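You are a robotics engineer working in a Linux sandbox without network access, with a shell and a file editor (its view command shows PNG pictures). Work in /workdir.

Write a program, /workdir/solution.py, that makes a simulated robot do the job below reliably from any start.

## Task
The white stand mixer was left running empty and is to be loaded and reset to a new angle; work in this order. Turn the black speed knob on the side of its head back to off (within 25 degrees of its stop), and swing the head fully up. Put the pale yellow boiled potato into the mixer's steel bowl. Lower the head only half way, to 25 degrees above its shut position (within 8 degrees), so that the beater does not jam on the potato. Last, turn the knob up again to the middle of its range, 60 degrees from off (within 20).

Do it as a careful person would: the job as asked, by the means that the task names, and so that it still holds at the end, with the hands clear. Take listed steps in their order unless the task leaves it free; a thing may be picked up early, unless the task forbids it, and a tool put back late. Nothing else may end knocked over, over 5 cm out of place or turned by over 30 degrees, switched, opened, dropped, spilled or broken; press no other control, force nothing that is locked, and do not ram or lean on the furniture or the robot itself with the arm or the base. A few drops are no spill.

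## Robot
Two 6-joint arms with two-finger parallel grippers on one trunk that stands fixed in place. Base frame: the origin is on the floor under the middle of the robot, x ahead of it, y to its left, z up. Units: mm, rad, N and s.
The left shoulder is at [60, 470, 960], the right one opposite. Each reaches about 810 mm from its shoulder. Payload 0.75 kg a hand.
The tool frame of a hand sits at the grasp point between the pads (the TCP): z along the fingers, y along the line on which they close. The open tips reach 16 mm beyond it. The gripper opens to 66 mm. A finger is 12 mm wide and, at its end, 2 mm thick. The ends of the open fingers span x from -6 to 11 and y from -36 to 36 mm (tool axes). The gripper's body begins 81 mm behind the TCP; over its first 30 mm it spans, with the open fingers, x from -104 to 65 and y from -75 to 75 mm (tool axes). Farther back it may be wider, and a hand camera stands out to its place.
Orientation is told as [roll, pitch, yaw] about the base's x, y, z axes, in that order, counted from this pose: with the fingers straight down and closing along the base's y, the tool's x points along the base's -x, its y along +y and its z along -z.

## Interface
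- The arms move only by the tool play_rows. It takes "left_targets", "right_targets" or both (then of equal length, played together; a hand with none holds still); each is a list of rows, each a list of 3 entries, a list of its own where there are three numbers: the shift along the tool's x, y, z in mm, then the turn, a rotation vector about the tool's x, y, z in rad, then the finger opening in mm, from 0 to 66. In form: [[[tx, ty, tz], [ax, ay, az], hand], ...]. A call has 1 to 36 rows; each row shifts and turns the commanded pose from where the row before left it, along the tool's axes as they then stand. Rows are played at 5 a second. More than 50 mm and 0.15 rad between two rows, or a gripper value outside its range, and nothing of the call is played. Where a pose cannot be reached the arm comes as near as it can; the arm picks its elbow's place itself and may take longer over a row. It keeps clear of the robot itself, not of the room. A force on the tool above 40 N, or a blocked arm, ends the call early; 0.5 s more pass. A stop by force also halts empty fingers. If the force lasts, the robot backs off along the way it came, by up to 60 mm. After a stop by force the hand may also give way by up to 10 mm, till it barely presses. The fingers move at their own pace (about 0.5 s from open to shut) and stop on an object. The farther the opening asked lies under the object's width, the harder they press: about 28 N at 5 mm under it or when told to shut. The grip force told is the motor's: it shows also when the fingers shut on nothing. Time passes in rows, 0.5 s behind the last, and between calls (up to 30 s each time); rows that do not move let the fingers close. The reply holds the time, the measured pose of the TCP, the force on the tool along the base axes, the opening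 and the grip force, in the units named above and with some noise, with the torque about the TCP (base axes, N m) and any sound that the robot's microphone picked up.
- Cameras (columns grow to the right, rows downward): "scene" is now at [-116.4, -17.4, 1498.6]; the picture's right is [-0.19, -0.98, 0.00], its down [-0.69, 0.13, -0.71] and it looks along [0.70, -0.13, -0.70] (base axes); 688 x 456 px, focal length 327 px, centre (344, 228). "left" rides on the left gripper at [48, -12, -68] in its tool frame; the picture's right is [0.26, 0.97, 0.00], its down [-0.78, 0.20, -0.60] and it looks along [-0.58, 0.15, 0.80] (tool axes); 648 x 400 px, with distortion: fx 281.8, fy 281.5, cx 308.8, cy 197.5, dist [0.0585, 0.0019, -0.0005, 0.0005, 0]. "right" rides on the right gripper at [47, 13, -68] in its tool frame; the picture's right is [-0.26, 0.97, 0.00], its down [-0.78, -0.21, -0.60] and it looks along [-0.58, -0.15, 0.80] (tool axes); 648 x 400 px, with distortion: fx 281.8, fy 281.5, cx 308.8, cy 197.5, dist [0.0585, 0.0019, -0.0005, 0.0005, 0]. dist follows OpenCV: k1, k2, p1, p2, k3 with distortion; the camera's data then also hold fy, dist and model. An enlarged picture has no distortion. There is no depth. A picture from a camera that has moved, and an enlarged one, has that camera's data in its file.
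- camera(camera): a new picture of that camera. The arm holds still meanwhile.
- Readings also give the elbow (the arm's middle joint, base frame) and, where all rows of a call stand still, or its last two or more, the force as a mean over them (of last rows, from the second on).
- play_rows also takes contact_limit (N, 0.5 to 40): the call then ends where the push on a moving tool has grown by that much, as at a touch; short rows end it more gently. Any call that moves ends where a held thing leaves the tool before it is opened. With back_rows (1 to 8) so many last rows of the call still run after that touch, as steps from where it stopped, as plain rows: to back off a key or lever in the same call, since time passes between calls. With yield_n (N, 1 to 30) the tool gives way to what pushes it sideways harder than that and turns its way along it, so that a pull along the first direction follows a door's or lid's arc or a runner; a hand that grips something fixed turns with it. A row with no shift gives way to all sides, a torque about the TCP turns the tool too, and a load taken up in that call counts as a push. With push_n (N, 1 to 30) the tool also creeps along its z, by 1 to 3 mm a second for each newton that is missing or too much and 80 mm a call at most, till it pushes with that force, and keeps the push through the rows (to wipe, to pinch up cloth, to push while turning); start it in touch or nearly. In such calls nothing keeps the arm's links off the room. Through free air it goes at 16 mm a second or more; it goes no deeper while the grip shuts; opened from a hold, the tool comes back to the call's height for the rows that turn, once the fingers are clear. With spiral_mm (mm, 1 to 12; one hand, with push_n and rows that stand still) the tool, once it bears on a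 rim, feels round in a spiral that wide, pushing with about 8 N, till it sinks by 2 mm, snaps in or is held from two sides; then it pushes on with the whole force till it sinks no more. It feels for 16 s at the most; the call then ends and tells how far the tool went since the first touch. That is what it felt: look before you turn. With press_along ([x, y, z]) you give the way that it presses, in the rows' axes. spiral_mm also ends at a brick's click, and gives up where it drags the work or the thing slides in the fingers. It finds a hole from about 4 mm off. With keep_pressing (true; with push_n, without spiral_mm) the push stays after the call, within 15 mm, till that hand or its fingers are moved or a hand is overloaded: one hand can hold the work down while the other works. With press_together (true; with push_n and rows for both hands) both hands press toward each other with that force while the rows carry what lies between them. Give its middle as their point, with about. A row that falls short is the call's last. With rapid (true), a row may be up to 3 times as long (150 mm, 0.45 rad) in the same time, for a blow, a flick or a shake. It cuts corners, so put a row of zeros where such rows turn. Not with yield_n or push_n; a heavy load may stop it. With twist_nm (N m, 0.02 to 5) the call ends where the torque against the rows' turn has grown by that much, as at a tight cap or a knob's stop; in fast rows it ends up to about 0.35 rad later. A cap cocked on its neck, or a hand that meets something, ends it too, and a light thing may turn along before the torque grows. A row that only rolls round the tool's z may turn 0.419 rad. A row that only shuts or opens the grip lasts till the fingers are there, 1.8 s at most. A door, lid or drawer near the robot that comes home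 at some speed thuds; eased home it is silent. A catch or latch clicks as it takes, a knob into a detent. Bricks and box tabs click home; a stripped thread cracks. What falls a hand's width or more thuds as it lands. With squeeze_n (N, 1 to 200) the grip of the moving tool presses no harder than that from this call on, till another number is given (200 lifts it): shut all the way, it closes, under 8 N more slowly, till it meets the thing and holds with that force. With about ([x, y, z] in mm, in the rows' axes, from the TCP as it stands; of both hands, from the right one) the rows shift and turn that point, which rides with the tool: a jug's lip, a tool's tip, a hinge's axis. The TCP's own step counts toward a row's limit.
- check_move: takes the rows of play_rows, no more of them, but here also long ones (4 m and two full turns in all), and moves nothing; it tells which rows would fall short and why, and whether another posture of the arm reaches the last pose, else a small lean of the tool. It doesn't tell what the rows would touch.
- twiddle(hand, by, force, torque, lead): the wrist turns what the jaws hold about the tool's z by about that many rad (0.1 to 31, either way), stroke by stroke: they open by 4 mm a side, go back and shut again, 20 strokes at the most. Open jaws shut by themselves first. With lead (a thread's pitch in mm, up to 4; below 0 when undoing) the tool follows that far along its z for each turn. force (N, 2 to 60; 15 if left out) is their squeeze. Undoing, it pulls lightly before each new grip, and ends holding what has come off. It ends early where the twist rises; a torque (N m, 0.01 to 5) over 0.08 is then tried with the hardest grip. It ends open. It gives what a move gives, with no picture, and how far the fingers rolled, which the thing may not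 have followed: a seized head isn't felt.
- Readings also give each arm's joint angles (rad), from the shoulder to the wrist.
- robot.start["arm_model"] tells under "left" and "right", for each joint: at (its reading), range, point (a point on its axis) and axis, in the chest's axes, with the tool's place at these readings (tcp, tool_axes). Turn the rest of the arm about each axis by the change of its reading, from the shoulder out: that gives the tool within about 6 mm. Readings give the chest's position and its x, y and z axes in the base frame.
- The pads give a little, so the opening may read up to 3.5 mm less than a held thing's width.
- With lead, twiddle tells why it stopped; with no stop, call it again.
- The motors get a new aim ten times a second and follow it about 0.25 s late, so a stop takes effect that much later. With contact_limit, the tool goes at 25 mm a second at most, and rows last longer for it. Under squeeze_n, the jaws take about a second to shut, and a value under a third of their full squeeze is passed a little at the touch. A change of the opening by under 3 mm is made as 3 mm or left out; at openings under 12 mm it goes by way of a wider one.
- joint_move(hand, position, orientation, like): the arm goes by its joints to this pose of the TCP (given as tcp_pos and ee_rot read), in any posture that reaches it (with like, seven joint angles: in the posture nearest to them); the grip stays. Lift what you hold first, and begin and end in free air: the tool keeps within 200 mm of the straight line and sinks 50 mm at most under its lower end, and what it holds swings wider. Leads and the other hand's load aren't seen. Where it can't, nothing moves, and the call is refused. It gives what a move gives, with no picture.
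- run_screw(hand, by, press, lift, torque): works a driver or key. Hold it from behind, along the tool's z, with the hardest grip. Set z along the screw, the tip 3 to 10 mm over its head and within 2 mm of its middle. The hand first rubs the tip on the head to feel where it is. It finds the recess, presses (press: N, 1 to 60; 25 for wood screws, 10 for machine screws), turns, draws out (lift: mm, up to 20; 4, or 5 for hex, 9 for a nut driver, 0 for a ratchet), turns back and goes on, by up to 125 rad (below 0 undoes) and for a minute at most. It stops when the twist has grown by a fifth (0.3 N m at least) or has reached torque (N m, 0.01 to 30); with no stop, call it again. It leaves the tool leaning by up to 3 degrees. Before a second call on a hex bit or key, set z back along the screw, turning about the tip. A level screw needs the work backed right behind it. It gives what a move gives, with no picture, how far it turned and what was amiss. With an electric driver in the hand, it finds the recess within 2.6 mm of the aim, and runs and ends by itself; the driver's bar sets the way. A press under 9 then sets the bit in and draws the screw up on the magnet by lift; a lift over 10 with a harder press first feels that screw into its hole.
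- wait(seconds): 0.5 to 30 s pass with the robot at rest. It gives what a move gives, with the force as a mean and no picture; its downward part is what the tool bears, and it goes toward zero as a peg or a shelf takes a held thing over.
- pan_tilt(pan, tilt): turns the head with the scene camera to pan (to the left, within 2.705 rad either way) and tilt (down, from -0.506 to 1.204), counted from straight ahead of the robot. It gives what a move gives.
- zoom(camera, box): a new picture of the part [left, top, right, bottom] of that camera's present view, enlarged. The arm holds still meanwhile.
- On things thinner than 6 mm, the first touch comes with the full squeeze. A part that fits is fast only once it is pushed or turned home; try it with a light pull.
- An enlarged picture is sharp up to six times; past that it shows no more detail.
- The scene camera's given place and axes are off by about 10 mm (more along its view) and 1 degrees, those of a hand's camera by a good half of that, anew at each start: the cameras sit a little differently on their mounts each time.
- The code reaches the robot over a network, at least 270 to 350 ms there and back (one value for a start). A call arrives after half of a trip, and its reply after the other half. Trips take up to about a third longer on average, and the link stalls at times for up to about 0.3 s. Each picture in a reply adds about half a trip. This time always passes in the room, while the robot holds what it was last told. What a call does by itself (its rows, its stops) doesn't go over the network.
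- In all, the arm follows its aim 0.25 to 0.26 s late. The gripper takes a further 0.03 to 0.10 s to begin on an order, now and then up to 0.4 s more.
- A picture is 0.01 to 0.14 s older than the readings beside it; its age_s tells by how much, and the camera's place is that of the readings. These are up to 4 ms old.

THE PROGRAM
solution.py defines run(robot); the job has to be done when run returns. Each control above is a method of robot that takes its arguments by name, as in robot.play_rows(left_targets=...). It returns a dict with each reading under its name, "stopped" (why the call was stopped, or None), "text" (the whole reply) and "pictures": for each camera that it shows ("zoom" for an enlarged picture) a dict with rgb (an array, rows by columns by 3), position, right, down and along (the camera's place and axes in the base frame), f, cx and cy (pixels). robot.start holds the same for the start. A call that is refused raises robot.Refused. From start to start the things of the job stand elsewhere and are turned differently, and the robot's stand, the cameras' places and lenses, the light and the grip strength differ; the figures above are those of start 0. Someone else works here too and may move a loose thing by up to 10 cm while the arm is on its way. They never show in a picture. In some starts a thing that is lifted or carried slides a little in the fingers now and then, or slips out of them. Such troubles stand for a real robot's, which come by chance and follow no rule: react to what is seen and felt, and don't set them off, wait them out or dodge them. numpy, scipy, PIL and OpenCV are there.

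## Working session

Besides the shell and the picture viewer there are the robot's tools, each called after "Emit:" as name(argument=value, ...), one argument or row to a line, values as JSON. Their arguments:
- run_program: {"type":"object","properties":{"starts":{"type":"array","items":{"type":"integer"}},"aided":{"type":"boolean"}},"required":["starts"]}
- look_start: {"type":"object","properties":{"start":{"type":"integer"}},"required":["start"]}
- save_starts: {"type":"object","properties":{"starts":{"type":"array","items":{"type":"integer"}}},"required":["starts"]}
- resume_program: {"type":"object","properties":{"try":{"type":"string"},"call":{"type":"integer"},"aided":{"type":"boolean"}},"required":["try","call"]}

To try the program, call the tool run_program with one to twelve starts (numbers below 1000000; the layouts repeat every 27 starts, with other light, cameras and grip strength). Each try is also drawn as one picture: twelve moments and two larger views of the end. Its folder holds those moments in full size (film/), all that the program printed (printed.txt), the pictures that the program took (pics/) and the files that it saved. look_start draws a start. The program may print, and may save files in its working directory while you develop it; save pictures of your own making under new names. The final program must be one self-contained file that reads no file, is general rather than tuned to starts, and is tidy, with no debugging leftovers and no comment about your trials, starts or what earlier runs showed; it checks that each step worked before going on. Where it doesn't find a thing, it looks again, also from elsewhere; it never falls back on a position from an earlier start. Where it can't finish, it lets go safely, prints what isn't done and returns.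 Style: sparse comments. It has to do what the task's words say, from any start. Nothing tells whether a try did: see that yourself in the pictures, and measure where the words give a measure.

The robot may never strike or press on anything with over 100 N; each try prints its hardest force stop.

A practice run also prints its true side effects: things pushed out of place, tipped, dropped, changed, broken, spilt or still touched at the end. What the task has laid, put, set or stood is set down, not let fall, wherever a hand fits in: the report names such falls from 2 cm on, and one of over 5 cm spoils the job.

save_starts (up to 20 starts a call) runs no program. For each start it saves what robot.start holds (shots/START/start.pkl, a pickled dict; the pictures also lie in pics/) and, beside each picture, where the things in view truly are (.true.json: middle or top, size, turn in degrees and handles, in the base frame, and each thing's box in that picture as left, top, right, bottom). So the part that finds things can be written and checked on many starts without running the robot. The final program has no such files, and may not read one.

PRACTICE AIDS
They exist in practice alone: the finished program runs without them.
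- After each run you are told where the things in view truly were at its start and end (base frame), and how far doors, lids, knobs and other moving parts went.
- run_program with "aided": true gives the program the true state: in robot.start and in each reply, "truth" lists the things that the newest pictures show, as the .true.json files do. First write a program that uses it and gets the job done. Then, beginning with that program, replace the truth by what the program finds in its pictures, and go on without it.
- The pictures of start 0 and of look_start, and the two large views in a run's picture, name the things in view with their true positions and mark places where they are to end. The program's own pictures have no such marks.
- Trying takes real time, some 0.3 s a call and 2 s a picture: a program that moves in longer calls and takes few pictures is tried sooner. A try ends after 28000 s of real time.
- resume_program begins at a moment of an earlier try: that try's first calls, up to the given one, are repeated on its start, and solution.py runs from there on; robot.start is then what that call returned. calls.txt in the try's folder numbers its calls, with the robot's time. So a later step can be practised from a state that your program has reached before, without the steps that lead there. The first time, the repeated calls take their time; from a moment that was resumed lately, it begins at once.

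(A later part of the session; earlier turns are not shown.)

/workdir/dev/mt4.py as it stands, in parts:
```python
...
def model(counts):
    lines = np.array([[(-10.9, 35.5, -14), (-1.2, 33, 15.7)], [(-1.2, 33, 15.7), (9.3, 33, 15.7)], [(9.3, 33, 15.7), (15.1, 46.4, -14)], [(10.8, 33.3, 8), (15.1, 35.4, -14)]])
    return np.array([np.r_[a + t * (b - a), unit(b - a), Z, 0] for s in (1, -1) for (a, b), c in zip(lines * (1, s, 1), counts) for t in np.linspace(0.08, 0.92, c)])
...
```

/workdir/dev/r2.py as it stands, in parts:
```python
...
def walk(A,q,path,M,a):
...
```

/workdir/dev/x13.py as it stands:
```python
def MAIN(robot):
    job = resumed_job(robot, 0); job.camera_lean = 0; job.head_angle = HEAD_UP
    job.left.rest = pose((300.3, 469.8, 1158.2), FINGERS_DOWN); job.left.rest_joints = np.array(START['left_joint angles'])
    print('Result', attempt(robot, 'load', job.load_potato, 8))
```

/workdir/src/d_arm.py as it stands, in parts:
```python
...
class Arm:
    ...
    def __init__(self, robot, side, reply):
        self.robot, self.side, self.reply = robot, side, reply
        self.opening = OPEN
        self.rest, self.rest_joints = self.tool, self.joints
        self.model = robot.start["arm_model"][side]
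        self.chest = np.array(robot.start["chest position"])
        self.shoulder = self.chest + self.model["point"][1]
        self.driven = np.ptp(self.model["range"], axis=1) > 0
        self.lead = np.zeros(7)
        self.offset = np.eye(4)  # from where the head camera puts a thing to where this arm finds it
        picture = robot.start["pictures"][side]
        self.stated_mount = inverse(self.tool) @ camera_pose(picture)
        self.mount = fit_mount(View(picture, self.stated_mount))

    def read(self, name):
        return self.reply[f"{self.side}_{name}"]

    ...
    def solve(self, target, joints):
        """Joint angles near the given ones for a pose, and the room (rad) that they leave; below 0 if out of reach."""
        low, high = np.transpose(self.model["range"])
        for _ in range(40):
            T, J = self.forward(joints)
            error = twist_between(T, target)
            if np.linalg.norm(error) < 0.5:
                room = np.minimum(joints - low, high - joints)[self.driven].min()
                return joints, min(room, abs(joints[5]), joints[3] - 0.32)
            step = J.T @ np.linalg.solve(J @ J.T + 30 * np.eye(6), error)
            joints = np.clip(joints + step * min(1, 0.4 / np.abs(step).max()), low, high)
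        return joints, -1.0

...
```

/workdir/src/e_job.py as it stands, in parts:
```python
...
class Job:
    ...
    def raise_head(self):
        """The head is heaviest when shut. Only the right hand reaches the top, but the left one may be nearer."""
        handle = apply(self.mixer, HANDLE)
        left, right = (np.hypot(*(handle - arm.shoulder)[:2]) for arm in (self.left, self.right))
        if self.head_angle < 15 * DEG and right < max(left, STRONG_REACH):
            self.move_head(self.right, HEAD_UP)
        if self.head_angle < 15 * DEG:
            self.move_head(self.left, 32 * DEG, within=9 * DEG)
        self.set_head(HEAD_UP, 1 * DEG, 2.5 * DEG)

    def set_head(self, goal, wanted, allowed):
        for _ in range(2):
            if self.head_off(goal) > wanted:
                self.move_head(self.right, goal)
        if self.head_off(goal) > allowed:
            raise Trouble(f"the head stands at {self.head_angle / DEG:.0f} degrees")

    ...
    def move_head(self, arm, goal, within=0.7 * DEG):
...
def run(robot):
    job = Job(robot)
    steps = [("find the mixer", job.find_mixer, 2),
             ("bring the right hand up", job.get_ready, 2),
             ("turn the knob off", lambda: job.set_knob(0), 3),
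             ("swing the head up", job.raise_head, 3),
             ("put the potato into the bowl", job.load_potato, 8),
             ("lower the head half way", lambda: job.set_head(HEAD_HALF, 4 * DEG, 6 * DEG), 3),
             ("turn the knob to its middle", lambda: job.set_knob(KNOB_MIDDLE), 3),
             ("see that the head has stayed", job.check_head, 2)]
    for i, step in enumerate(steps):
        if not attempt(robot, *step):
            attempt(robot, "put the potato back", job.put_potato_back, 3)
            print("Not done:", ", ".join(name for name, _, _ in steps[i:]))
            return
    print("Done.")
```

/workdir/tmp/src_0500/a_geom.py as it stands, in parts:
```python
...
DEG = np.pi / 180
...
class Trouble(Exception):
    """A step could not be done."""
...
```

```bash
cd /workdir && python3 - <<'E'
import re
p='src/d_arm.py'; s=open(p).read()
s=s.replace('''        self.driven = np.ptp(self.model["range"], axis=1) > 0
''','''        self.driven = np.ptp(self.model["range"], axis=1) > 0
        self.limits = np.transpose(self.model["range"]) + np.outer((1, -1), 2 * DEG * self.driven)
''')
s=s.replace('''        low, high = np.transpose(self.model["range"])
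        for _ in range(40):''','''        low, high = self.limits
        for _ in range(40):''')
open(p,'w').write(s)
p='src/e_job.py'; s=open(p).read()
s=s.replace('''            self.move_head(self.left, 32 * DEG, within=9 * DEG)
        self.set_head(''','''            self.move_head(self.left, 32 * DEG, within=9 * DEG)
        if self.head_angle < 15 * DEG:
            raise Trouble("the head has not risen")
        self.set_head(''')
s=s.replace('("swing the head up", job.raise_head, 3)','("swing the head up", job.raise_head, 4)')
open(p,'w').write(s)
E
sed -n 48,58p runs/071_start306/calls.txt; ./mk.sh dev/res306.py dev/x13.py
```

```text
48 96.2 s camera
49 99.7 s play_rows
50 100.0 s camera
51 102.0 s play_rows
52 104.4 s play_rows
53 108.3 s play_rows
54 108.6 s camera
55 113.2 s play_rows
56 113.6 s camera
57 117.0 s play_rows
58 117.4 s camera
built
```

Emit:
resume_program(
  try="071_start306",
  call=53,
)

```text
start 306: the program ran to its end; ended at 254 s after 68 calls; force stops 1, the hardest at 40 N; side effects: none; picture: runs/075_start306/film.png
truly, at the start (base frame, mm): stand mixer speed dial middle [539.0, -232.0, 1048.0], turned to 60.0 degrees (shut 0.0, open 120.0); stand mixer head middle [538.0, -128.0, 1046.0], turned to -0.0 degrees (shut 0.0, open 50.0); boiled potato middle [684.0, 209.0, 781.0], turned 170.0 degrees; mixer bowl middle [468.0, -84.0, 876.0], turned -135.0 degrees
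truly, at the end (base frame, mm): stand mixer speed dial middle [582.0, -274.0, 1066.0], turned to 0.0 degrees (shut 0.0, open 120.0); stand mixer head middle [598.0, -187.0, 1121.0], turned to 49.6 degrees (shut 0.0, open 50.0); boiled potato middle [502.0, -54.0, 831.0], turned 30.0 degrees; mixer bowl middle [468.0, -84.0, 876.0], turned -135.0 degrees; stand mixer beater middle [478.0, -67.0, 1083.0], turned to 12025.1 degrees (shut 0.0, open 180.0); stand mixer middle [530.0, -120.0, 872.0], turned -135.0 degrees
truly, parts that move: stand mixer speed dial turns from 0 (shut) to 120 (open) degrees: 60 at the start, -0 to 60 on the way, 0 at the end; stand mixer head turns from 0 (shut) to 50 (open) degrees: -0 at the start, -0 to 50 on the way, 49.6 at the end; stand mixer beater turns from 0 (shut) to 180 (open) degrees: 7197 at the start, 7197 to 12025.1 on the way, 12025.1 at the end
Result True
```

```bash
cd /workdir && cut -c1-330 runs/075_start306/full.txt; grep -n "force" runs/075_start306/calls.txt | head
```

```text
 #0 head sup 0.83 angle 49.3 [0.4 1.1 0.1 0.  0.  0.2]
 #1 potato (array([754.3, 193.9, 787.9]), array([ 694.3, -276. ,   10.5]), 89)
 #2 potato (array([734.5, 187.2, 802.7]), array([-19.8,  -6.6,  14.8]), 29)
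== choose_grasp t 117.1 peak F 18 (np.float64(157.2621005061821), 50, 0) gaps 65.9 65.6
 #3 potato (array([743.8, 196.6, 793.7]), array([ 9.4,  9.3, -8.9]), -39)
 #4 potato (array([742.5, 196.1, 791.2]), array([-1.3, -0.5, -2.6]), 10)
 grip left 55.0 6.9 t 131.6
== pick_potato t 148.2 peak F 30  gaps 54.4 65.6
 #5 potato (array([ 291.4,   -3.7, 1011.7]), array([8.7, 4.3, 3. ]), 80)
 #6 potato (array([ 290.6,   -5.8, 1009.1]), array([-0.8, -2.1, -2.6]), 74)
 #7 potato (array([ 289.9,   -6.8, 1007.7]), array([-0.7, -0.9, -1.4]), 66)
 grip right 43.2 6.4 t 169.4
== hand_over t 178.6 peak F 18  gaps 65.9 43.2
 #8 locate sup 0.81 [ 0. -0.  0.] [-0.2 -2.4  0.1]
 #9 locate sup 0.82 [17.9 12.1 14.3] [-0.2 -2.4  0.1]
 #10 track 0.81 [-1.7  2.6 -0.7] [ 0.3 -0.  -0.4]
 #11 track 0.92 [ 2.9 -0.6 -0.3] [-0.1  0.4 -0.3]
 #12 track 0.87 [ 1.2 -0.6 -0.5] [ 0.1 -0.  -0.1]
 #13 track 0.90 [ 1.3 -1.3 -0.3] [ 0.1  0.3 -0.1]
 #14 track 0.84 [ 0.5 -0.1  0.5] [0.2 0.2 0. ]
== put_in_bowl t 251.9 peak F 22 True gaps 65.9 56.3
 yellow in bowl 0.311
== potato_in_bowl t 253.1 peak F 7 True gaps 65.9 65.9
Result True
```

```bash
cd /workdir && cat src/*.py > solution.py && python3 -m py_compile solution.py && awk 'length>120' solution.py | wc -l; python3 -m pyflakes solution.py 2>&1 | head; cat src/a_geom.py src/c_view.py src/c_wpotato.py
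```

```text
0
python3.13: No module named pyflakes
"""Switch the stand mixer off, raise its head, load the potato, half lower the head, switch it on.

Things are located by fitting their outlines to pictures. The head camera finds them; before
each touch the hand's own camera, calibrated on its fingertips, measures them again.
Units are mm and rad; poses are 4 x 4 matrices.
"""
import contextlib
import copy
import warnings

import cv2
import numpy as np
from scipy.optimize import least_squares
from scipy.spatial import ConvexHull
from scipy.spatial.transform import Rotation

DEG = np.pi / 180
X, Y, Z = np.eye(3)
FINGERS_DOWN = np.diag([-1.0, 1.0, -1.0])
OPEN = 66.0


class Trouble(Exception):
    """A step could not be done."""


# ---------------------------------------------------------------- geometry

def unit(v):
    v = np.asarray(v, float)
    return v / np.linalg.norm(v, axis=-1, keepdims=True)


def pose(position=(0, 0, 0), axes=np.eye(3)):
    T = np.eye(4)
    T[:3, :3], T[:3, 3] = axes, position
    return T


def shift(x=0, y=0, z=0):
    return pose((x, y, z))


def turn(vector):
    return pose(axes=cv2.Rodrigues(np.asarray(vector, float))[0])


def turn_of(T):
    return Rotation.from_matrix(T[:3, :3]).as_rotvec()


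def aim(position, z, x):
    z = unit(z)
    x = unit(x - z * np.dot(x, z))
    return pose(position, np.column_stack([x, np.cross(z, x), z]))


def inverse(T):
    return pose(-T[:3, :3].T @ T[:3, 3], T[:3, :3].T)


def apply(T, points):
    return np.asarray(points, float) @ T[:3, :3].T + T[:3, 3]


def nudge(T, step, about):
    """T moved by step[:3] and turned by step[3:] about a point, all in the outer frame."""
    return pose(about + step[:3]) @ turn(step[3:]) @ pose(-about) @ T


def side_of(axis):
    return X if abs(axis[0]) < 0.8 * np.linalg.norm(axis) else Y


def ring(centre, axis, radius, count=24):
    t = np.arange(count) * 2 * np.pi / count
    return apply(aim(centre, axis, side_of(axis)), radius * np.column_stack([np.cos(t), np.sin(t), 0 * t]))


def box(xs, ys, zs):
    return np.array([(x, y, z) for x in xs for y in ys for z in zs], float)


def slab(back, front, half_width, chamfer, z):
    corners = ((back, half_width - chamfer), (back + chamfer, half_width),
               (front - chamfer, half_width), (front, half_width - chamfer))
    return np.array([(x, s * y, z) for s in (1, -1) for x, y in corners], float)


class Solid:
    """A convex part. tone: -1 darker than its surroundings, 0 either, None has no outline to match."""

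    def __init__(self, name, tone, *points):
        self.name, self.tone, self.points = name, tone, np.vstack(points)
        hull = ConvexHull(self.points)
        self.planes, self.faces, self.neighbours = hull.equations, hull.simplices, hull.neighbors

    def moved(self, T):
        twin = copy.copy(self)
        twin.points, twin.planes = apply(T, self.points), self.planes @ inverse(T)
        return twin

    def distance(self, points):
        return (points @ self.planes[:, :3].T + self.planes[:, 3]).max(-1)

    def crosses(self, starts, ways):
        num = -(starts @ self.planes[:, :3].T + self.planes[:, 3])
        den = ways @ self.planes[:, :3].T
        t = num / np.where(np.abs(den) < 1e-9, 1e-9, den)
        return np.where(den < 0, t, 0).max(1).clip(0) < np.where(den >= 0, t, 1).min(1).clip(None, 1)

    def silhouette(self, eye, spacing):
        """Places along the outline as seen from eye, with their tangents and outward normals."""
        front = self.planes @ np.r_[eye, 1] > 0
        face, corner = np.nonzero(front[:, None] & ~front[self.neighbours])
        start, end = (self.points[self.faces[face, (corner + i) % 3]] for i in (1, 2))
        ends = np.r_[0, np.cumsum(np.linalg.norm(end - start, axis=1))]
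        s = np.arange(spacing / 2, ends[-1], spacing)
        k = np.searchsorted(ends, s, "right") - 1
        tangent = unit(end[k] - start[k])
        place = start[k] + (s - ends[k])[:, None] * tangent
        normal = unit(np.cross(tangent, eye - place))
        return place, tangent, normal * np.sign(((place - self.points.mean(0)) * normal).sum(1))[:, None]


def outline(parts, eye, spacing):
    """Visible outline points from eye, as rows of place, tangent, outward normal and tone."""
    screens = [part for part in parts if part.distance(eye) > 0]
    found = [np.zeros((0, 10))]
    for part in parts:
        if part.tone is None:
            continue
        place, tangent, normal = part.silhouette(eye, spacing)
        sight = eye - place
        keep = np.abs((tangent * unit(sight)).sum(1)) < 0.95
        beside = place + 0.3 * normal + 0.002 * sight
        for other in screens:
            if other is not part:
                keep &= ~other.crosses(beside, sight)
                if other.name == part.name:
                    keep &= ~other.crosses(beside, -sight)
        found.append(np.column_stack([place, tangent, normal, np.full(len(place), part.tone)])[keep])
    return np.vstack(found)


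# ---------------------------------------------------------------- pictures

def camera_pose(picture):
    return aim(picture["position"], picture["along"], np.array(picture["right"]))


class View:
    """A picture with its camera. screens are solids known to stand in the way."""

    def __init__(self, picture, camera=None, screens=()):
        self.rgb, self.screens = picture["rgb"], screens
        self.camera = camera_pose(picture) if camera is None else camera
        self.eye = self.camera[:3, 3]
        self.focal = np.array([picture["f"], picture.get("fy") or picture["f"]])
        self.centre = np.array([picture["cx"], picture["cy"]])
        self.dist = np.zeros(5) if picture.get("dist") is None else np.array(picture["dist"], float)
        self.size = np.array(self.rgb.shape[1::-1])
        self.image = cv2.GaussianBlur(np.sqrt(self.rgb.astype(np.float32) / 255), (0, 0), 0.9)

    def project(self, points):
        c = apply(inverse(self.camera), points)
        x, y = (c[..., i] / np.maximum(c[..., 2], 1) for i in (0, 1))
        k1, k2, p1, p2, k3 = self.dist
        r = np.minimum(x * x + y * y, 4)
        g = 1 + k1 * r + k2 * r ** 2 + k3 * r ** 3
        bent = [x * g + 2 * p1 * x * y + p2 * (r + 2 * x * x), y * g + p1 * (r + 2 * y * y) + 2 * p2 * x * y]
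        return np.stack(bent, -1) * self.focal + self.centre

    def rays(self, pixels):
        flat = ((np.asarray(pixels, float) - self.centre) / self.focal).reshape(-1, 1, 2)
        flat = cv2.undistortPoints(flat, np.eye(3), self.dist).reshape(-1, 2)
        return unit(np.column_stack([flat, np.ones(len(flat))])) @ self.camera[:3, :3].T

    def shows(self, pixels, margin=4):
        return ((pixels > margin) & (pixels < self.size - 1 - margin)).all(-1)

    def sample(self, pixels):
        p = pixels.astype(np.float32)
        return cv2.remap(self.image, p[..., 0], p[..., 1], cv2.INTER_LINEAR, borderMode=cv2.BORDER_REPLICATE)

    def trace(self, T, edges):
        """The outline points that fall in the picture, with their pixels and normals there."""
        place = edges[:, :3]
        pixel = self.project(apply(T, place))
        along = self.project(apply(T, place + 0.1 * edges[:, 3:6])) - pixel
        normal = unit(along[:, ::-1] * (1, -1) + 1e-9)
        outward = self.project(apply(T, place + 0.1 * edges[:, 6:9])) - pixel
        normal *= np.where((outward * normal).sum(1) < 0, -1, 1)[:, None]
        keep = self.shows(pixel)
        return edges[keep], pixel[keep], normal[keep]

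    def nearest_edges(self, pixel, normal, tone, reach):
        """How far along each normal the best edge lies, and its contrast."""
        s = np.arange(-reach - 1.5, reach + 1.6, 0.5)
        line = pixel[:, None] + s[None, :, None] * normal[:, None]
        along = normal[:, None, ::-1] * (1, -1)
        colour = sum(self.sample(line + o * along) for o in (-1.5, 0, 1.5)) / 3
        step = colour[:, :-2] - colour[:, 2:]
        contrast = np.where(tone[:, None] == 0, np.sqrt((step ** 2).mean(2)), tone[:, None] * step.mean(2))
        s = s[1:-1]
        a, b, c = contrast[:, :-2], contrast[:, 1:-1], contrast[:, 2:]
        merit = np.where((b >= a) & (b >= c) & (b > 0), np.sqrt(np.abs(b)), 0) * np.exp(-0.5 * (s[1:-1] / reach) ** 2)
        k, i = merit.argmax(1), np.arange(len(pixel))
        a, b, c = a[i, k], b[i, k], c[i, k]
        offset = s[k + 1] + 0.5 * np.clip(0.5 * (a - c) / np.minimum(a - 2 * b + c, -1e-6), -1, 1)
        return offset, b * (merit[i, k] > 0)

    def direction_maps(self, shrink):
        gx, gy = (cv2.Sobel(self.image, -1, *d) / 8 for d in ((1, 0), (0, 1)))
        power = (gx ** 2 + gy ** 2).mean(2) + 0.008 ** 2
        maps = np.dstack([(gx ** 2 - gy ** 2).mean(2) / power, 2 * (gx * gy).mean(2) / power,
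                          gx.mean(2) / np.sqrt(power), gy.mean(2) / np.sqrt(power)])
        return cv2.GaussianBlur(maps, (0, 0), 0.7 * shrink)[::shrink, ::shrink]


def scan(view, guesses, window, shrink, keep):
    """Slide each guess (pose, outline) over the picture; the best poses come first."""
    w = int(window / shrink)
    maps = np.pad(view.direction_maps(shrink), ((w, w + 1), (w, w + 1), (0, 0)))
    patches = np.lib.stride_tricks.sliding_window_view(maps, (2 * w + 1, 2 * w + 1), (0, 1))
    found = []
    for T, edges in guesses:
        edges, pixel, normal = view.trace(T, edges)
        if len(edges) < 20:
            continue
        (nx, ny), tone = normal.T, edges[:, 9]
        weights = np.column_stack([nx ** 2 - ny ** 2, 2 * nx * ny, -tone * nx, -tone * ny])
        u, v = np.round(pixel / shrink).astype(int).T
        score = np.tensordot(weights.astype(np.float32), patches[v, u], 2) / (len(edges) + 30)
        dv, du = np.unravel_index(score.argmax(), score.shape)
        middle = apply(T, edges[:, :3].mean(0))
        way = view.rays(view.project(middle) + (np.array([du, dv]) - w) * shrink)[0]
        depth = (middle - view.eye) @ view.camera[:3, 2]
        found.append((score.max(), pose(view.eye + way * depth / (way @ view.camera[:3, 2]) - middle) @ T))
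    return [T for _, T in sorted(found, key=lambda item: -item[0])[:keep]]


def refine(view, outline_at, T, expected, about, spread, reaches=(9, 7, 5, 4, 3, 2)):
    """Pull an outline onto the picture's edges. spread: how far (mm, rad) T may lie from expected.

    Returns the pose and the share of the outline that has an edge under it."""
    stiffness = 1 / np.repeat(spread, 3) ** 2
    for count, reach in enumerate(reaches):
        if count % 3 == 0:
            model = outline_at(T)
        edges, pixel, normal = view.trace(T, model)
        if len(edges) < 50:
            return T, 0.0
        offset, contrast = view.nearest_edges(pixel, normal, edges[:, 9], reach)
        goal, trust = pixel + offset[:, None] * normal, np.minimum(contrast / 0.02, 1) ** 2

        def miss(P):
            return ((view.project(apply(P, edges[:, :3])) - goal) * normal).sum(1)

        J = np.column_stack([(miss(nudge(T, 1e-4 * e, about)) - miss(T)) / 1e-4 for e in np.eye(6)])
        for _ in range(4):
            r = miss(T)
            weight = 0.15 * trust / (1 + (r / (0.35 * reach)) ** 2)
            off = T @ inverse(expected)
            away = np.r_[apply(off, about) - about, turn_of(off)]
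            curvature = J.T @ (weight[:, None] * J) + np.diag(stiffness)
            T = nudge(T, -np.linalg.solve(curvature, J.T @ (weight * r) + stiffness * away), about)
    return T, float(np.mean((np.abs(miss(T)) < 1.3) & (contrast > 0.008)))


def best_fit(view, outline_at, guesses, expected, about, spread):
    fits = [refine(view, outline_at, T, T if expected is None else expected, about, spread) for T in guesses]
    return max(fits, key=lambda fit: fit[1], default=(expected, 0.0))


def outline_for(view, solids, spacing):
    def outline_at(T):
        back = inverse(T)
        return outline(solids + [solid.moved(back) for solid in view.screens], apply(back, view.eye), spacing)
    return outline_at


def upright(T):
    return aim(T[:3, 3], Z, T[:3, 0])


def locate(view, solids, expected, about, doubt):
    """Where the solids lie, if their point `about` is within doubt (mm) of where expected; with the support."""
    outline_at = outline_for(view, solids, 3)
    edges, centre = outline_at(expected), apply(expected, about)
    sight = unit(centre - view.eye)
    guesses = [(nudge(expected, np.r_[d * sight, roll * sight], centre), edges)
               for d in np.linspace(-doubt, doubt, 11) for roll in np.linspace(-doubt, doubt, 5) * 0.13 * DEG]
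    window = min(1.4 * doubt * view.focal[0] / np.linalg.norm(centre - view.eye), 140)
    fits = [best_fit(view, outline_at, scan(view, guesses, window, 3, 6), expected, centre, (doubt, 0.06))]
    way = apply(fits[0][0], about) - centre
    if doubt > 25 and np.linalg.norm(way) > 20:  # so far off, the outline looks different
        fits.append(locate(view, solids, pose(way) @ expected, about, 25))
    return max(fits, key=lambda fit: fit[1])


def track(view, solids, expected, about):
    """Correct a pose that is already good to a few mm; with the support."""
    return refine(view, outline_for(view, solids, 2), expected, expected, about, (4, 0.012), (16, 12, 9, 7, 5, 4, 3, 2))


def search_mixer(view):
    """The shut mixer anywhere within the arms' reach, with its knob toward the robot."""
    outline_at = outline_for(view, mixer_parts(0), 9)
    guesses = []
    for yaw in np.arange(85, 186, 10) * DEG:
        for x in (430, 650):
            for y in (-330, -110, 110, 330):
                at = shift(x, y, 1000) @ turn(yaw * Z) @ shift(-120)
                edges = outline_at(at)
                guesses += [(pose((k - 1) * (at[:3, 3] - view.eye)) @ at, edges) for k in (0.86, 0.93, 1, 1.07, 1.15)]
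    guesses = scan(view, guesses, 0.17 * view.focal[0], 2, 20)
    fits = [refine(view, outline_at, T, T, T[:3, 3], (60, 0.06), (5, 4, 3, 3, 2, 2)) for T in guesses]
    return max(fits, key=lambda fit: fit[1], default=(None, 0.0))


def fit_head(view, mixer):
    """The pose of the head at whichever angle it stands, with the support."""
    outline_at, middle = outline_for(view, HEAD, 4), apply(mixer, (100, 0, 100))
    heads = [mixer @ lifted(angle) for angle in np.arange(0, 53, 2.5) * DEG]
    window = 45 * view.focal[0] / np.linalg.norm(middle - view.eye)
    guesses = scan(view, [(T, outline_at(T)) for T in heads], window, 3, 4)
    return best_fit(view, outline_at, guesses, None, middle, (20, 0.04))


def fit_mount(view):
    """The true pose of a hand's camera in the tool frame, from a view given in that frame."""
    edges = fingertip_outline()
    guesses = [(pose(d * view.camera[:3, 2]), edges) for d in range(-20, 21, 2)]
    T, support = best_fit(view, lambda _: edges, scan(view, guesses, 56, 2, 12), np.eye(4), view.eye, (5, 0.008))
    return inverse(T) @ view.camera if support > 0.6 else view.camera


def fin_angle(view, head):
    """The knob's setting, from the way that the edges of its fin run."""
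    s = np.arange(-12, 12.01, 0.25)
    x, z = np.meshgrid(s, s)
    face = np.stack([x, np.full(x.shape, FIN_TOP), z], -1) + KNOB
    grey = view.sample(view.project(apply(head, face))).mean(2)
    gz, gx = np.gradient(cv2.GaussianBlur(grey, (0, 0), 1))
    weight = np.hypot(gx, gz) * (np.hypot(x, z) < 11)
    angles = np.arange(-30, 150) * DEG
    votes = [(weight * np.exp(30 * (np.cos(2 * (np.arctan2(gz, gx) - angle)) - 1))).sum() for angle in angles]
    return angles[np.argmax(votes)]


def yellow_mask(view):
    red, green, blue = np.moveaxis(np.log(view.image ** 2 + 0.015), 2, 0)
    warm, yellow = red - green, 2 * green - red - blue
    yellow = yellow - np.median(yellow[np.abs(red - blue) < 0.6])
    mask = (yellow > 0.15) & (warm > -0.12) & (warm < 0.3) & (green > np.log(0.13))
    return cv2.morphologyEx(mask.astype(np.uint8), cv2.MORPH_OPEN, np.ones((5, 5), np.uint8))


def yellow_blobs(view):
    """The bulging parts of the outlines (pixels) of pale yellow patches, without and with the glare on them."""
    yellow = yellow_mask(view)
    labels = cv2.connectedComponents(yellow | (view.image[..., 1] > 0.97))[1]
    for mask in (yellow, np.isin(labels, labels[yellow > 0]).astype(np.uint8)):
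        for contour in cv2.findContours(mask, cv2.RETR_EXTERNAL, cv2.CHAIN_APPROX_NONE)[0]:
            hull, rim = cv2.convexHull(contour), contour[::1 + len(contour) // 200, 0].astype(float)
            depth = np.array([cv2.pointPolygonTest(hull, tuple(pixel), True) for pixel in rim])
            yield rim[(depth < 1.5 + len(contour) / 300) & view.shows(rim, 1)]


def fit_potato(view, rays, height, doubt):
    """The pose of a lying potato with this outline, and the share of its outline that is seen."""
    axis = np.linalg.lstsq(rays, np.ones(len(rays)), rcond=None)[0]
    way, spread = unit(axis), np.arccos(min(1 / np.linalg.norm(axis), 0.99999))
    slack = 0.025 + 0.6 / view.focal[0] / spread

    def miss(x):
        squash = turn(x[3] * Z)[:3, :3] / POTATO_RADII
        return (np.linalg.norm(np.cross((x[:3] - view.eye) @ squash, unit(rays @ squash)), axis=1) - 1) / slack

    def cost(x):
        return np.r_[np.arctan(miss(x)) * np.sqrt(8 / len(rays)), (x[2] - height) / doubt]

    start = view.eye + way * POTATO_RADII.mean() / np.sin(spread)
    x = min((least_squares(cost, np.r_[start, yaw], x_scale=(5, 5, 5, 1), max_nfev=40) for yaw in (0, 1, 2)),
            key=lambda fit: fit.cost).x
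    around = rays[np.abs(miss(x)) < 1.5] @ aim(view.eye, x[:3] - view.eye, side_of(way))[:3, :2]
    sectors = np.histogram(np.arctan2(*around.T), 20, (-np.pi, np.pi))[0]
    return pose(x[:3]) @ turn(x[3] * Z), float(np.mean(sectors > 0))


def find_potato(view, near, within, doubt, least=0.6):
    """The potato's pose if it lies within that far of a point and at about its height, else None."""
    found = []
    for rim in yellow_blobs(view):
        if len(rim) < 24:
            continue
        rays = view.rays(rim)
        for screen in view.screens:
            rays = rays[~screen.crosses(view.eye + 0 * rays, 2000 * rays)]
        if len(rays) < 24 or np.linalg.norm(np.cross(near - view.eye, unit(rays.mean(0)))) > within + 20:
            continue
        T, share = fit_potato(view, rays, near[2], doubt)
        if share >= least and abs(T[2, 3] - near[2]) < 3 * doubt and np.linalg.norm(T[:3, 3] - near) < within:
            found.append((share, T))
    return max(found, key=lambda item: item[0], default=(0, None))[1]


def yellow_in_bowl(view, mixer):
    """The share of the bowl's opening in which the potato or its reflection shows."""
    opening = np.zeros(view.rgb.shape[:2], np.uint8)
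    cv2.fillConvexPoly(opening, view.project(apply(mixer, ring(BOWL, Z, 88))).astype(np.int32), 1)
    return (yellow_mask(view) & opening).sum() / max(opening.sum(), 1)


def neighbours_of(view, potato):
    """Where strongly coloured things lie round the potato, as level offsets from it."""
    offsets = np.mgrid[-120:121:6, -120:121:6, 0:1].reshape(3, -1).T
    places = potato[:3, 3] + offsets
    pixels = view.project(places)
    colour = np.log(view.sample(pixels[None])[0] ** 2 + 0.03)
    hue = colour - colour.mean(1, keepdims=True)
    coloured = np.linalg.norm(hue - np.median(hue, 0), axis=1) > 0.4
    hidden = potato_solid(5).moved(potato).crosses(view.eye + 0 * places, 2 * (places - view.eye))
    return offsets[coloured & ~hidden & view.shows(pixels)]
```

```bash
cd /workdir && python3 - <<'E'
import ast,re
s=open('solution.py').read(); t=ast.parse(s)
names=set()
for n in ast.walk(t):
    if isinstance(n,(ast.FunctionDef,ast.ClassDef)): names.add(n.name)
    if isinstance(n,ast.Name) and isinstance(n.ctx,ast.Store): names.add(n.id)
    if isinstance(n,ast.Attribute) and isinstance(n.ctx,ast.Store): names.add(n.attr)
    if isinstance(n,ast.alias): names.add((n.asname or n.name).split('.')[0])
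    if isinstance(n,ast.arg): names.add(n.arg)
print([n for n in names if len(re.findall(r'\b'+n+r'\b',s))<2])
print(re.findall(r'open\(|pickle|truth|imwrite|sleep',s))
E
```

```text
[]
[]
```

Emit:
run_program(
  starts=[318,319,320,321,322,323,324,325,326,327,328,329],
)

```text
start 318: the program ran to its end; ended at 310 s after 149 calls; force stops 0; side effects: none; picture: runs/076_start318/film.png
truly, at the start (base frame, mm): stand mixer speed dial middle [504.0, -196.0, 1048.0], turned to 60.0 degrees (shut 0.0, open 120.0); stand mixer head middle [503.0, -92.0, 1046.0], turned to -0.0 degrees (shut 0.0, open 50.0); boiled potato middle [593.0, 243.0, 781.0], turned 75.0 degrees; mixer bowl middle [433.0, -48.0, 876.0], turned -135.0 degrees
truly, at the end (base frame, mm): stand mixer speed dial middle [522.0, -215.0, 1063.0], turned to 60.2 degrees (shut 0.0, open 120.0); stand mixer head middle [525.0, -114.0, 1090.0], turned to 23.2 degrees (shut 0.0, open 50.0); boiled potato middle [459.0, -32.0, 829.0], turned 35.0 degrees; mixer bowl middle [433.0, -47.0, 876.0], turned -135.0 degrees; stand mixer beater middle [429.0, -19.0, 980.0], turned to 17159.3 degrees (shut 0.0, open 180.0); stand mixer middle [495.0, -85.0, 872.0], turned -135.0 degrees
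truly, parts that move: stand mixer speed dial turns from 0 (shut) to 120 (open) degrees: 60 at the start, 0 to 60.5 on the way, 60.2 at the end; stand mixer head turns from 0 (shut) to 50 (open) degrees: -0 at the start, -0 to 50 on the way, 23.2 at the end; stand mixer beater turns from 0 (shut) to 180 (open) degrees: 7413 at the start, 7413 to 17159.3 on the way, 17159.3 at the end
Done.

start 319: the program ran to its end; ended at 355 s after 172 calls; force stops 0; side effects: none; picture: runs/076_start319/film.png
truly, at the start (base frame, mm): stand mixer speed dial middle [574.0, -196.0, 1048.0], turned to 60.0 degrees (shut 0.0, open 120.0); stand mixer head middle [574.0, -92.0, 1046.0], turned to -0.0 degrees (shut 0.0, open 50.0); boiled potato middle [679.0, 195.0, 781.0], turned 48.0 degrees; mixer bowl middle [503.0, -48.0, 876.0], turned -135.0 degrees
truly, at the end (base frame, mm): stand mixer speed dial middle [593.0, -215.0, 1063.0], turned to 60.2 degrees (shut 0.0, open 120.0); stand mixer head middle [595.0, -114.0, 1090.0], turned to 23.1 degrees (shut 0.0, open 50.0); boiled potato middle [537.0, -20.0, 830.0], turned -134.0 degrees; mixer bowl middle [503.0, -48.0, 876.0], turned -135.0 degrees; stand mixer beater middle [500.0, -19.0, 980.0], turned to 16604.9 degrees (shut 0.0, open 180.0); stand mixer middle [566.0, -85.0, 872.0], turned -135.0 degrees
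truly, parts that move: stand mixer speed dial turns from 0 (shut) to 120 (open) degrees: 60 at the start, -0 to 61.1 on the way, 60.2 at the end; stand mixer head turns from 0 (shut) to 50 (open) degrees: -0 at the start, -0 to 50 on the way, 23.1 at the end; stand mixer beater turns from 0 (shut) to 180 (open) degrees: 7035 at the start, 7035 to 16604.9 on the way, 16604.9 at the end
Done.

start 320: the program ran to its end; ended at 306 s after 149 calls; force stops 0; side effects: none; picture: runs/076_start320/film.png
truly, at the start (base frame, mm): stand mixer speed dial middle [539.0, -232.0, 1048.0], turned to 60.0 degrees (shut 0.0, open 120.0); stand mixer head middle [538.0, -128.0, 1046.0], turned to -0.0 degrees (shut 0.0, open 50.0); boiled potato middle [649.0, 187.0, 781.0], turned 145.0 degrees; mixer bowl middle [468.0, -84.0, 876.0], turned -135.0 degrees
truly, at the end (base frame, mm): stand mixer speed dial middle [557.0, -250.0, 1063.0], turned to 60.2 degrees (shut 0.0, open 120.0); stand mixer head middle [560.0, -149.0, 1090.0], turned to 22.9 degrees (shut 0.0, open 50.0); boiled potato middle [507.0, -58.0, 830.0], turned 79.0 degrees; mixer bowl middle [468.0, -84.0, 876.0], turned -135.0 degrees; stand mixer beater middle [465.0, -54.0, 979.0], turned to 17425.6 degrees (shut 0.0, open 180.0); stand mixer middle [530.0, -120.0, 872.0], turned -135.0 degrees
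truly, parts that move: stand mixer speed dial turns from 0 (shut) to 120 (open) degrees: 60 at the start, 0 to 61.2 on the way, 60.2 at the end; stand mixer head turns from 0 (shut) to 50 (open) degrees: -0 at the start, -0 to 50 on the way, 22.9 at the end; stand mixer beater turns from 0 (shut) to 180 (open) degrees: 6981 at the start, 6981 to 17425.6 on the way, 17425.6 at the end
Done.

start 321: the program ran to its end; ended at 384 s after 187 calls; force stops 2, the hardest at 40 N; side effects: none; picture: runs/076_start321/film.png
truly, at the start (base frame, mm): stand mixer speed dial middle [539.0, -161.0, 1048.0], turned to 60.0 degrees (shut 0.0, open 120.0); stand mixer head middle [538.0, -57.0, 1046.0], turned to -0.0 degrees (shut 0.0, open 50.0); boiled potato middle [660.0, 199.0, 781.0], turned -129.0 degrees; mixer bowl middle [468.0, -13.0, 876.0], turned -135.0 degrees
truly, at the end (base frame, mm): stand mixer speed dial middle [558.0, -180.0, 1063.0], turned to 60.0 degrees (shut 0.0, open 120.0); stand mixer head middle [561.0, -79.0, 1091.0], turned to 23.6 degrees (shut 0.0, open 50.0); boiled potato middle [503.0, 17.0, 832.0], turned 70.0 degrees; mixer bowl middle [468.0, -13.0, 876.0], turned -135.0 degrees; stand mixer beater middle [465.0, 16.0, 982.0], turned to 17346.5 degrees (shut 0.0, open 180.0); stand mixer middle [530.0, -50.0, 872.0], turned -135.0 degrees
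truly, parts that move: stand mixer speed dial turns from 0 (shut) to 120 (open) degrees: 60 at the start, -0 to 61.7 on the way, 60 at the end; stand mixer head turns from 0 (shut) to 50 (open) degrees: -0 at the start, -0 to 49.8 on the way, 23.6 at the end; stand mixer beater turns from 0 (shut) to 180 (open) degrees: 7247.4 at the start, 7247.4 to 17346.5 on the way, 17346.5 at the end
Trying to put the potato into the bowl: the potato is not where it was
Done.

start 322: the program ran to its end; ended at 315 s after 152 calls; force stops 0; side effects: none; picture: runs/076_start322/film.png
truly, at the start (base frame, mm): stand mixer speed dial middle [539.0, -232.0, 1048.0], turned to 60.0 degrees (shut 0.0, open 120.0); stand mixer head middle [538.0, -128.0, 1046.0], turned to -0.0 degrees (shut 0.0, open 50.0); boiled potato middle [669.0, 231.0, 781.0], turned -10.0 degrees; mixer bowl middle [468.0, -84.0, 876.0], turned -135.0 degrees
truly, at the end (base frame, mm): stand mixer speed dial middle [558.0, -251.0, 1063.0], turned to 60.0 degrees (shut 0.0, open 120.0); stand mixer head middle [561.0, -151.0, 1091.0], turned to 24.0 degrees (shut 0.0, open 50.0); boiled potato middle [507.0, -58.0, 831.0], turned -106.0 degrees; mixer bowl middle [468.0, -84.0, 876.0], turned -135.0 degrees; stand mixer beater middle [464.0, -54.0, 983.0], turned to 17645.3 degrees (shut 0.0, open 180.0); stand mixer middle [530.0, -120.0, 872.0], turned -135.0 degrees
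truly, parts that move: stand mixer speed dial turns from 0 (shut) to 120 (open) degrees: 60 at the start, 0 to 60.1 on the way, 60 at the end; stand mixer head turns from 0 (shut) to 50 (open) degrees: -0 at the start, -0 to 50 on the way, 24 at the end; stand mixer beater turns from 0 (shut) to 180 (open) degrees: 7153.8 at the start, 7153.8 to 17645.3 on the way, 17645.3 at the end
Done.

start 323: the program ran to its end; ended at 335 s after 174 calls; force stops 0; side effects: none; picture: runs/076_start323/film.png
truly, at the start (base frame, mm): stand mixer speed dial middle [504.0, -196.0, 1048.0], turned to 60.0 degrees (shut 0.0, open 120.0); stand mixer head middle [503.0, -92.0, 1046.0], turned to -0.0 degrees (shut 0.0, open 50.0); boiled potato middle [597.0, 187.0, 781.0], turned -86.0 degrees; mixer bowl middle [433.0, -48.0, 876.0], turned -135.0 degrees
truly, at the end (base frame, mm): stand mixer speed dial middle [522.0, -215.0, 1063.0], turned to 59.9 degrees (shut 0.0, open 120.0); stand mixer head middle [525.0, -115.0, 1091.0], turned to 23.5 degrees (shut 0.0, open 50.0); boiled potato middle [462.0, -26.0, 829.0], turned -147.0 degrees; mixer bowl middle [433.0, -48.0, 876.0], turned -135.0 degrees; stand mixer beater middle [429.0, -19.0, 981.0], turned to 16640.9 degrees (shut 0.0, open 180.0); stand mixer middle [495.0, -85.0, 872.0], turned -135.0 degrees
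truly, parts that move: stand mixer speed dial turns from 0 (shut) to 120 (open) degrees: 60 at the start, -0 to 62.1 on the way, 59.9 at the end; stand mixer head turns from 0 (shut) to 50 (open) degrees: -0 at the start, -0 to 50 on the way, 23.5 at the end; stand mixer beater turns from 0 (shut) to 180 (open) degrees: 6783 at the start, 6783 to 16640.9 on the way, 16640.9 at the end
Done.

start 324: the program ran to its end; ended at 356 s after 174 calls; force stops 0; side effects: none; picture: runs/076_start324/film.png
truly, at the start (base frame, mm): stand mixer speed dial middle [574.0, -196.0, 1048.0], turned to 60.0 degrees (shut 0.0, open 120.0); stand mixer head middle [574.0, -92.0, 1046.0], turned to -0.0 degrees (shut 0.0, open 50.0); boiled potato middle [687.0, 229.0, 781.0], turned -178.0 degrees; mixer bowl middle [503.0, -48.0, 876.0], turned -135.0 degrees
truly, at the end (base frame, mm): stand mixer speed dial middle [592.0, -214.0, 1063.0], turned to 60.1 degrees (shut 0.0, open 120.0); stand mixer head middle [594.0, -113.0, 1088.0], turned to 22.1 degrees (shut 0.0, open 50.0); boiled potato middle [534.0, -15.0, 831.0], turned 35.0 degrees; mixer bowl middle [503.0, -47.0, 876.0], turned -135.0 degrees; stand mixer beater middle [500.0, -19.0, 976.0], turned to 17796.5 degrees (shut 0.0, open 180.0); stand mixer middle [566.0, -85.0, 872.0], turned -135.0 degrees
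truly, parts that move: stand mixer speed dial turns from 0 (shut) to 120 (open) degrees: 60 at the start, 0 to 60.3 on the way, 60.1 at the end; stand mixer head turns from 0 (shut) to 50 (open) degrees: -0 at the start, -0 to 50 on the way, 22.1 at the end; stand mixer beater turns from 0 (shut) to 180 (open) degrees: 6984.6 at the start, 6984.6 to 17796.5 on the way, 17796.5 at the end
Done.

start 325: the program ran to its end; ended at 330 s after 161 calls; force stops 1, the hardest at 40 N; side effects: none; picture: runs/076_start325/film.png
truly, at the start (base frame, mm): stand mixer speed dial middle [539.0, -161.0, 1048.0], turned to 60.0 degrees (shut 0.0, open 120.0); stand mixer head middle [538.0, -57.0, 1046.0], turned to -0.0 degrees (shut 0.0, open 50.0); boiled potato middle [647.0, 237.0, 781.0], turned -130.0 degrees; mixer bowl middle [468.0, -13.0, 876.0], turned -135.0 degrees
truly, at the end (base frame, mm): stand mixer speed dial middle [558.0, -180.0, 1063.0], turned to 60.0 degrees (shut 0.0, open 120.0); stand mixer head middle [561.0, -80.0, 1091.0], turned to 23.7 degrees (shut 0.0, open 50.0); boiled potato middle [482.0, -14.0, 829.0], turned -159.0 degrees; mixer bowl middle [468.0, -12.0, 876.0], turned -135.0 degrees; stand mixer beater middle [465.0, 16.0, 982.0], turned to 17006.9 degrees (shut 0.0, open 180.0); stand mixer middle [530.0, -50.0, 872.0], turned -135.0 degrees
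truly, parts that move: stand mixer speed dial turns from 0 (shut) to 120 (open) degrees: 60 at the start, -0 to 61.6 on the way, 60 at the end; stand mixer head turns from 0 (shut) to 50 (open) degrees: -0 at the start, -0 to 50 on the way, 23.7 at the end; stand mixer beater turns from 0 (shut) to 180 (open) degrees: 6919.8 at the start, 6919.8 to 17006.9 on the way, 17006.9 at the end
Done.

start 326: the program ran to its end; ended at 316 s after 153 calls; force stops 0; side effects: none; picture: runs/076_start326/film.png
truly, at the start (base frame, mm): stand mixer speed dial middle [539.0, -232.0, 1048.0], turned to 60.0 degrees (shut 0.0, open 120.0); stand mixer head middle [538.0, -128.0, 1046.0], turned to -0.0 degrees (shut 0.0, open 50.0); boiled potato middle [580.0, 141.0, 781.0], turned -20.0 degrees; mixer bowl middle [468.0, -84.0, 876.0], turned -135.0 degrees
truly, at the end (base frame, mm): stand mixer speed dial middle [558.0, -251.0, 1064.0], turned to 60.2 degrees (shut 0.0, open 120.0); stand mixer head middle [562.0, -151.0, 1092.0], turned to 24.3 degrees (shut 0.0, open 50.0); boiled potato middle [507.0, -63.0, 830.0], turned -107.0 degrees; mixer bowl middle [468.0, -84.0, 876.0], turned -135.0 degrees; stand mixer beater middle [464.0, -54.0, 985.0], turned to 17548.0 degrees (shut 0.0, open 180.0); stand mixer middle [530.0, -120.0, 872.0], turned -135.0 degrees
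truly, parts that move: stand mixer speed dial turns from 0 (shut) to 120 (open) degrees: 60 at the start, -0 to 61.1 on the way, 60.2 at the end; stand mixer head turns from 0 (shut) to 50 (open) degrees: -0 at the start, -0 to 50 on the way, 24.3 at the end; stand mixer beater turns from 0 (shut) to 180 (open) degrees: 6819 at the start, 6819 to 17548 on the way, 17548 at the end
Done.

start 327: the program ran to its end; ended at 342 s after 170 calls; force stops 1, the hardest at 40 N; side effects: none; picture: runs/076_start327/film.png
truly, at the start (base frame, mm): stand mixer speed dial middle [504.0, -126.0, 1048.0], turned to 60.0 degrees (shut 0.0, open 120.0); stand mixer head middle [503.0, -22.0, 1046.0], turned to -0.0 degrees (shut 0.0, open 50.0); boiled potato middle [611.0, 301.0, 781.0], turned 102.0 degrees; mixer bowl middle [433.0, 22.0, 876.0], turned -135.0 degrees
truly, at the end (base frame, mm): stand mixer speed dial middle [523.0, -145.0, 1064.0], turned to 60.1 degrees (shut 0.0, open 120.0); stand mixer head middle [526.0, -45.0, 1092.0], turned to 24.3 degrees (shut 0.0, open 50.0); boiled potato middle [472.0, 43.0, 829.0], turned -178.0 degrees; mixer bowl middle [433.0, 23.0, 876.0], turned -135.0 degrees; stand mixer beater middle [429.0, 52.0, 985.0], turned to 16327.7 degrees (shut 0.0, open 180.0); stand mixer middle [495.0, -14.0, 872.0], turned -135.0 degrees
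truly, parts that move: stand mixer speed dial turns from 0 (shut) to 120 (open) degrees: 60 at the start, 0 to 61.3 on the way, 60.1 at the end; stand mixer head turns from 0 (shut) to 50 (open) degrees: -0 at the start, -0 to 50 on the way, 24.3 at the end; stand mixer beater turns from 0 (shut) to 180 (open) degrees: 6955.8 at the start, 6955.8 to 16327.7 on the way, 16327.7 at the end
Done.

start 328: the program ran to its end; ended at 334 s after 160 calls; force stops 1, the hardest at 40 N; side effects: none; picture: runs/076_start328/film.png
truly, at the start (base frame, mm): stand mixer speed dial middle [539.0, -161.0, 1048.0], turned to 60.0 degrees (shut 0.0, open 120.0); stand mixer head middle [538.0, -57.0, 1046.0], turned to -0.0 degrees (shut 0.0, open 50.0); boiled potato middle [690.0, 253.0, 781.0], turned -28.0 degrees; mixer bowl middle [468.0, -13.0, 876.0], turned -135.0 degrees
truly, at the end (base frame, mm): stand mixer speed dial middle [557.0, -179.0, 1063.0], turned to 59.9 degrees (shut 0.0, open 120.0); stand mixer head middle [560.0, -79.0, 1090.0], turned to 22.9 degrees (shut 0.0, open 50.0); boiled potato middle [491.0, 14.0, 831.0], turned -143.0 degrees; mixer bowl middle [468.0, -13.0, 876.0], turned -135.0 degrees; stand mixer beater middle [465.0, 16.0, 979.0], turned to 16828.1 degrees (shut 0.0, open 180.0); stand mixer middle [530.0, -50.0, 872.0], turned -135.0 degrees
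truly, parts that move: stand mixer speed dial turns from 0 (shut) to 120 (open) degrees: 60 at the start, -0 to 62.4 on the way, 59.9 at the end; stand mixer head turns from 0 (shut) to 50 (open) degrees: -0 at the start, -0 to 50 on the way, 22.9 at the end; stand mixer beater turns from 0 (shut) to 180 (open) degrees: 7081.8 at the start, 7081.8 to 16828.1 on the way, 16828.1 at the end
Done.

start 329: the program ran to its end; ended at 315 s after 156 calls; force stops 0; side effects: none; picture: runs/076_start329/film.png
truly, at the start (base frame, mm): stand mixer speed dial middle [539.0, -232.0, 1048.0], turned to 60.0 degrees (shut 0.0, open 120.0); stand mixer head middle [538.0, -128.0, 1046.0], turned to -0.0 degrees (shut 0.0, open 50.0); boiled potato middle [713.0, 185.0, 781.0], turned -102.0 degrees; mixer bowl middle [468.0, -84.0, 876.0], turned -135.0 degrees
truly, at the end (base frame, mm): stand mixer speed dial middle [558.0, -251.0, 1063.0], turned to 59.8 degrees (shut 0.0, open 120.0); stand mixer head middle [561.0, -151.0, 1091.0], turned to 24.0 degrees (shut 0.0, open 50.0); boiled potato middle [496.0, -59.0, 829.0], turned 168.0 degrees; mixer bowl middle [468.0, -84.0, 876.0], turned -135.0 degrees; stand mixer beater middle [464.0, -54.0, 983.0], turned to 15874.1 degrees (shut 0.0, open 180.0); stand mixer middle [530.0, -120.0, 872.0], turned -135.0 degrees
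truly, parts that move: stand mixer speed dial turns from 0 (shut) to 120 (open) degrees: 60 at the start, -0 to 63.1 on the way, 59.8 at the end; stand mixer head turns from 0 (shut) to 50 (open) degrees: -0 at the start, -0 to 50 on the way, 24 at the end; stand mixer beater turns from 0 (shut) to 180 (open) degrees: 6786.6 at the start, 6786.6 to 15874.1 on the way, 15874.1 at the end
Trying to put the potato into the bowl: the potato is not where it was
Done.
```

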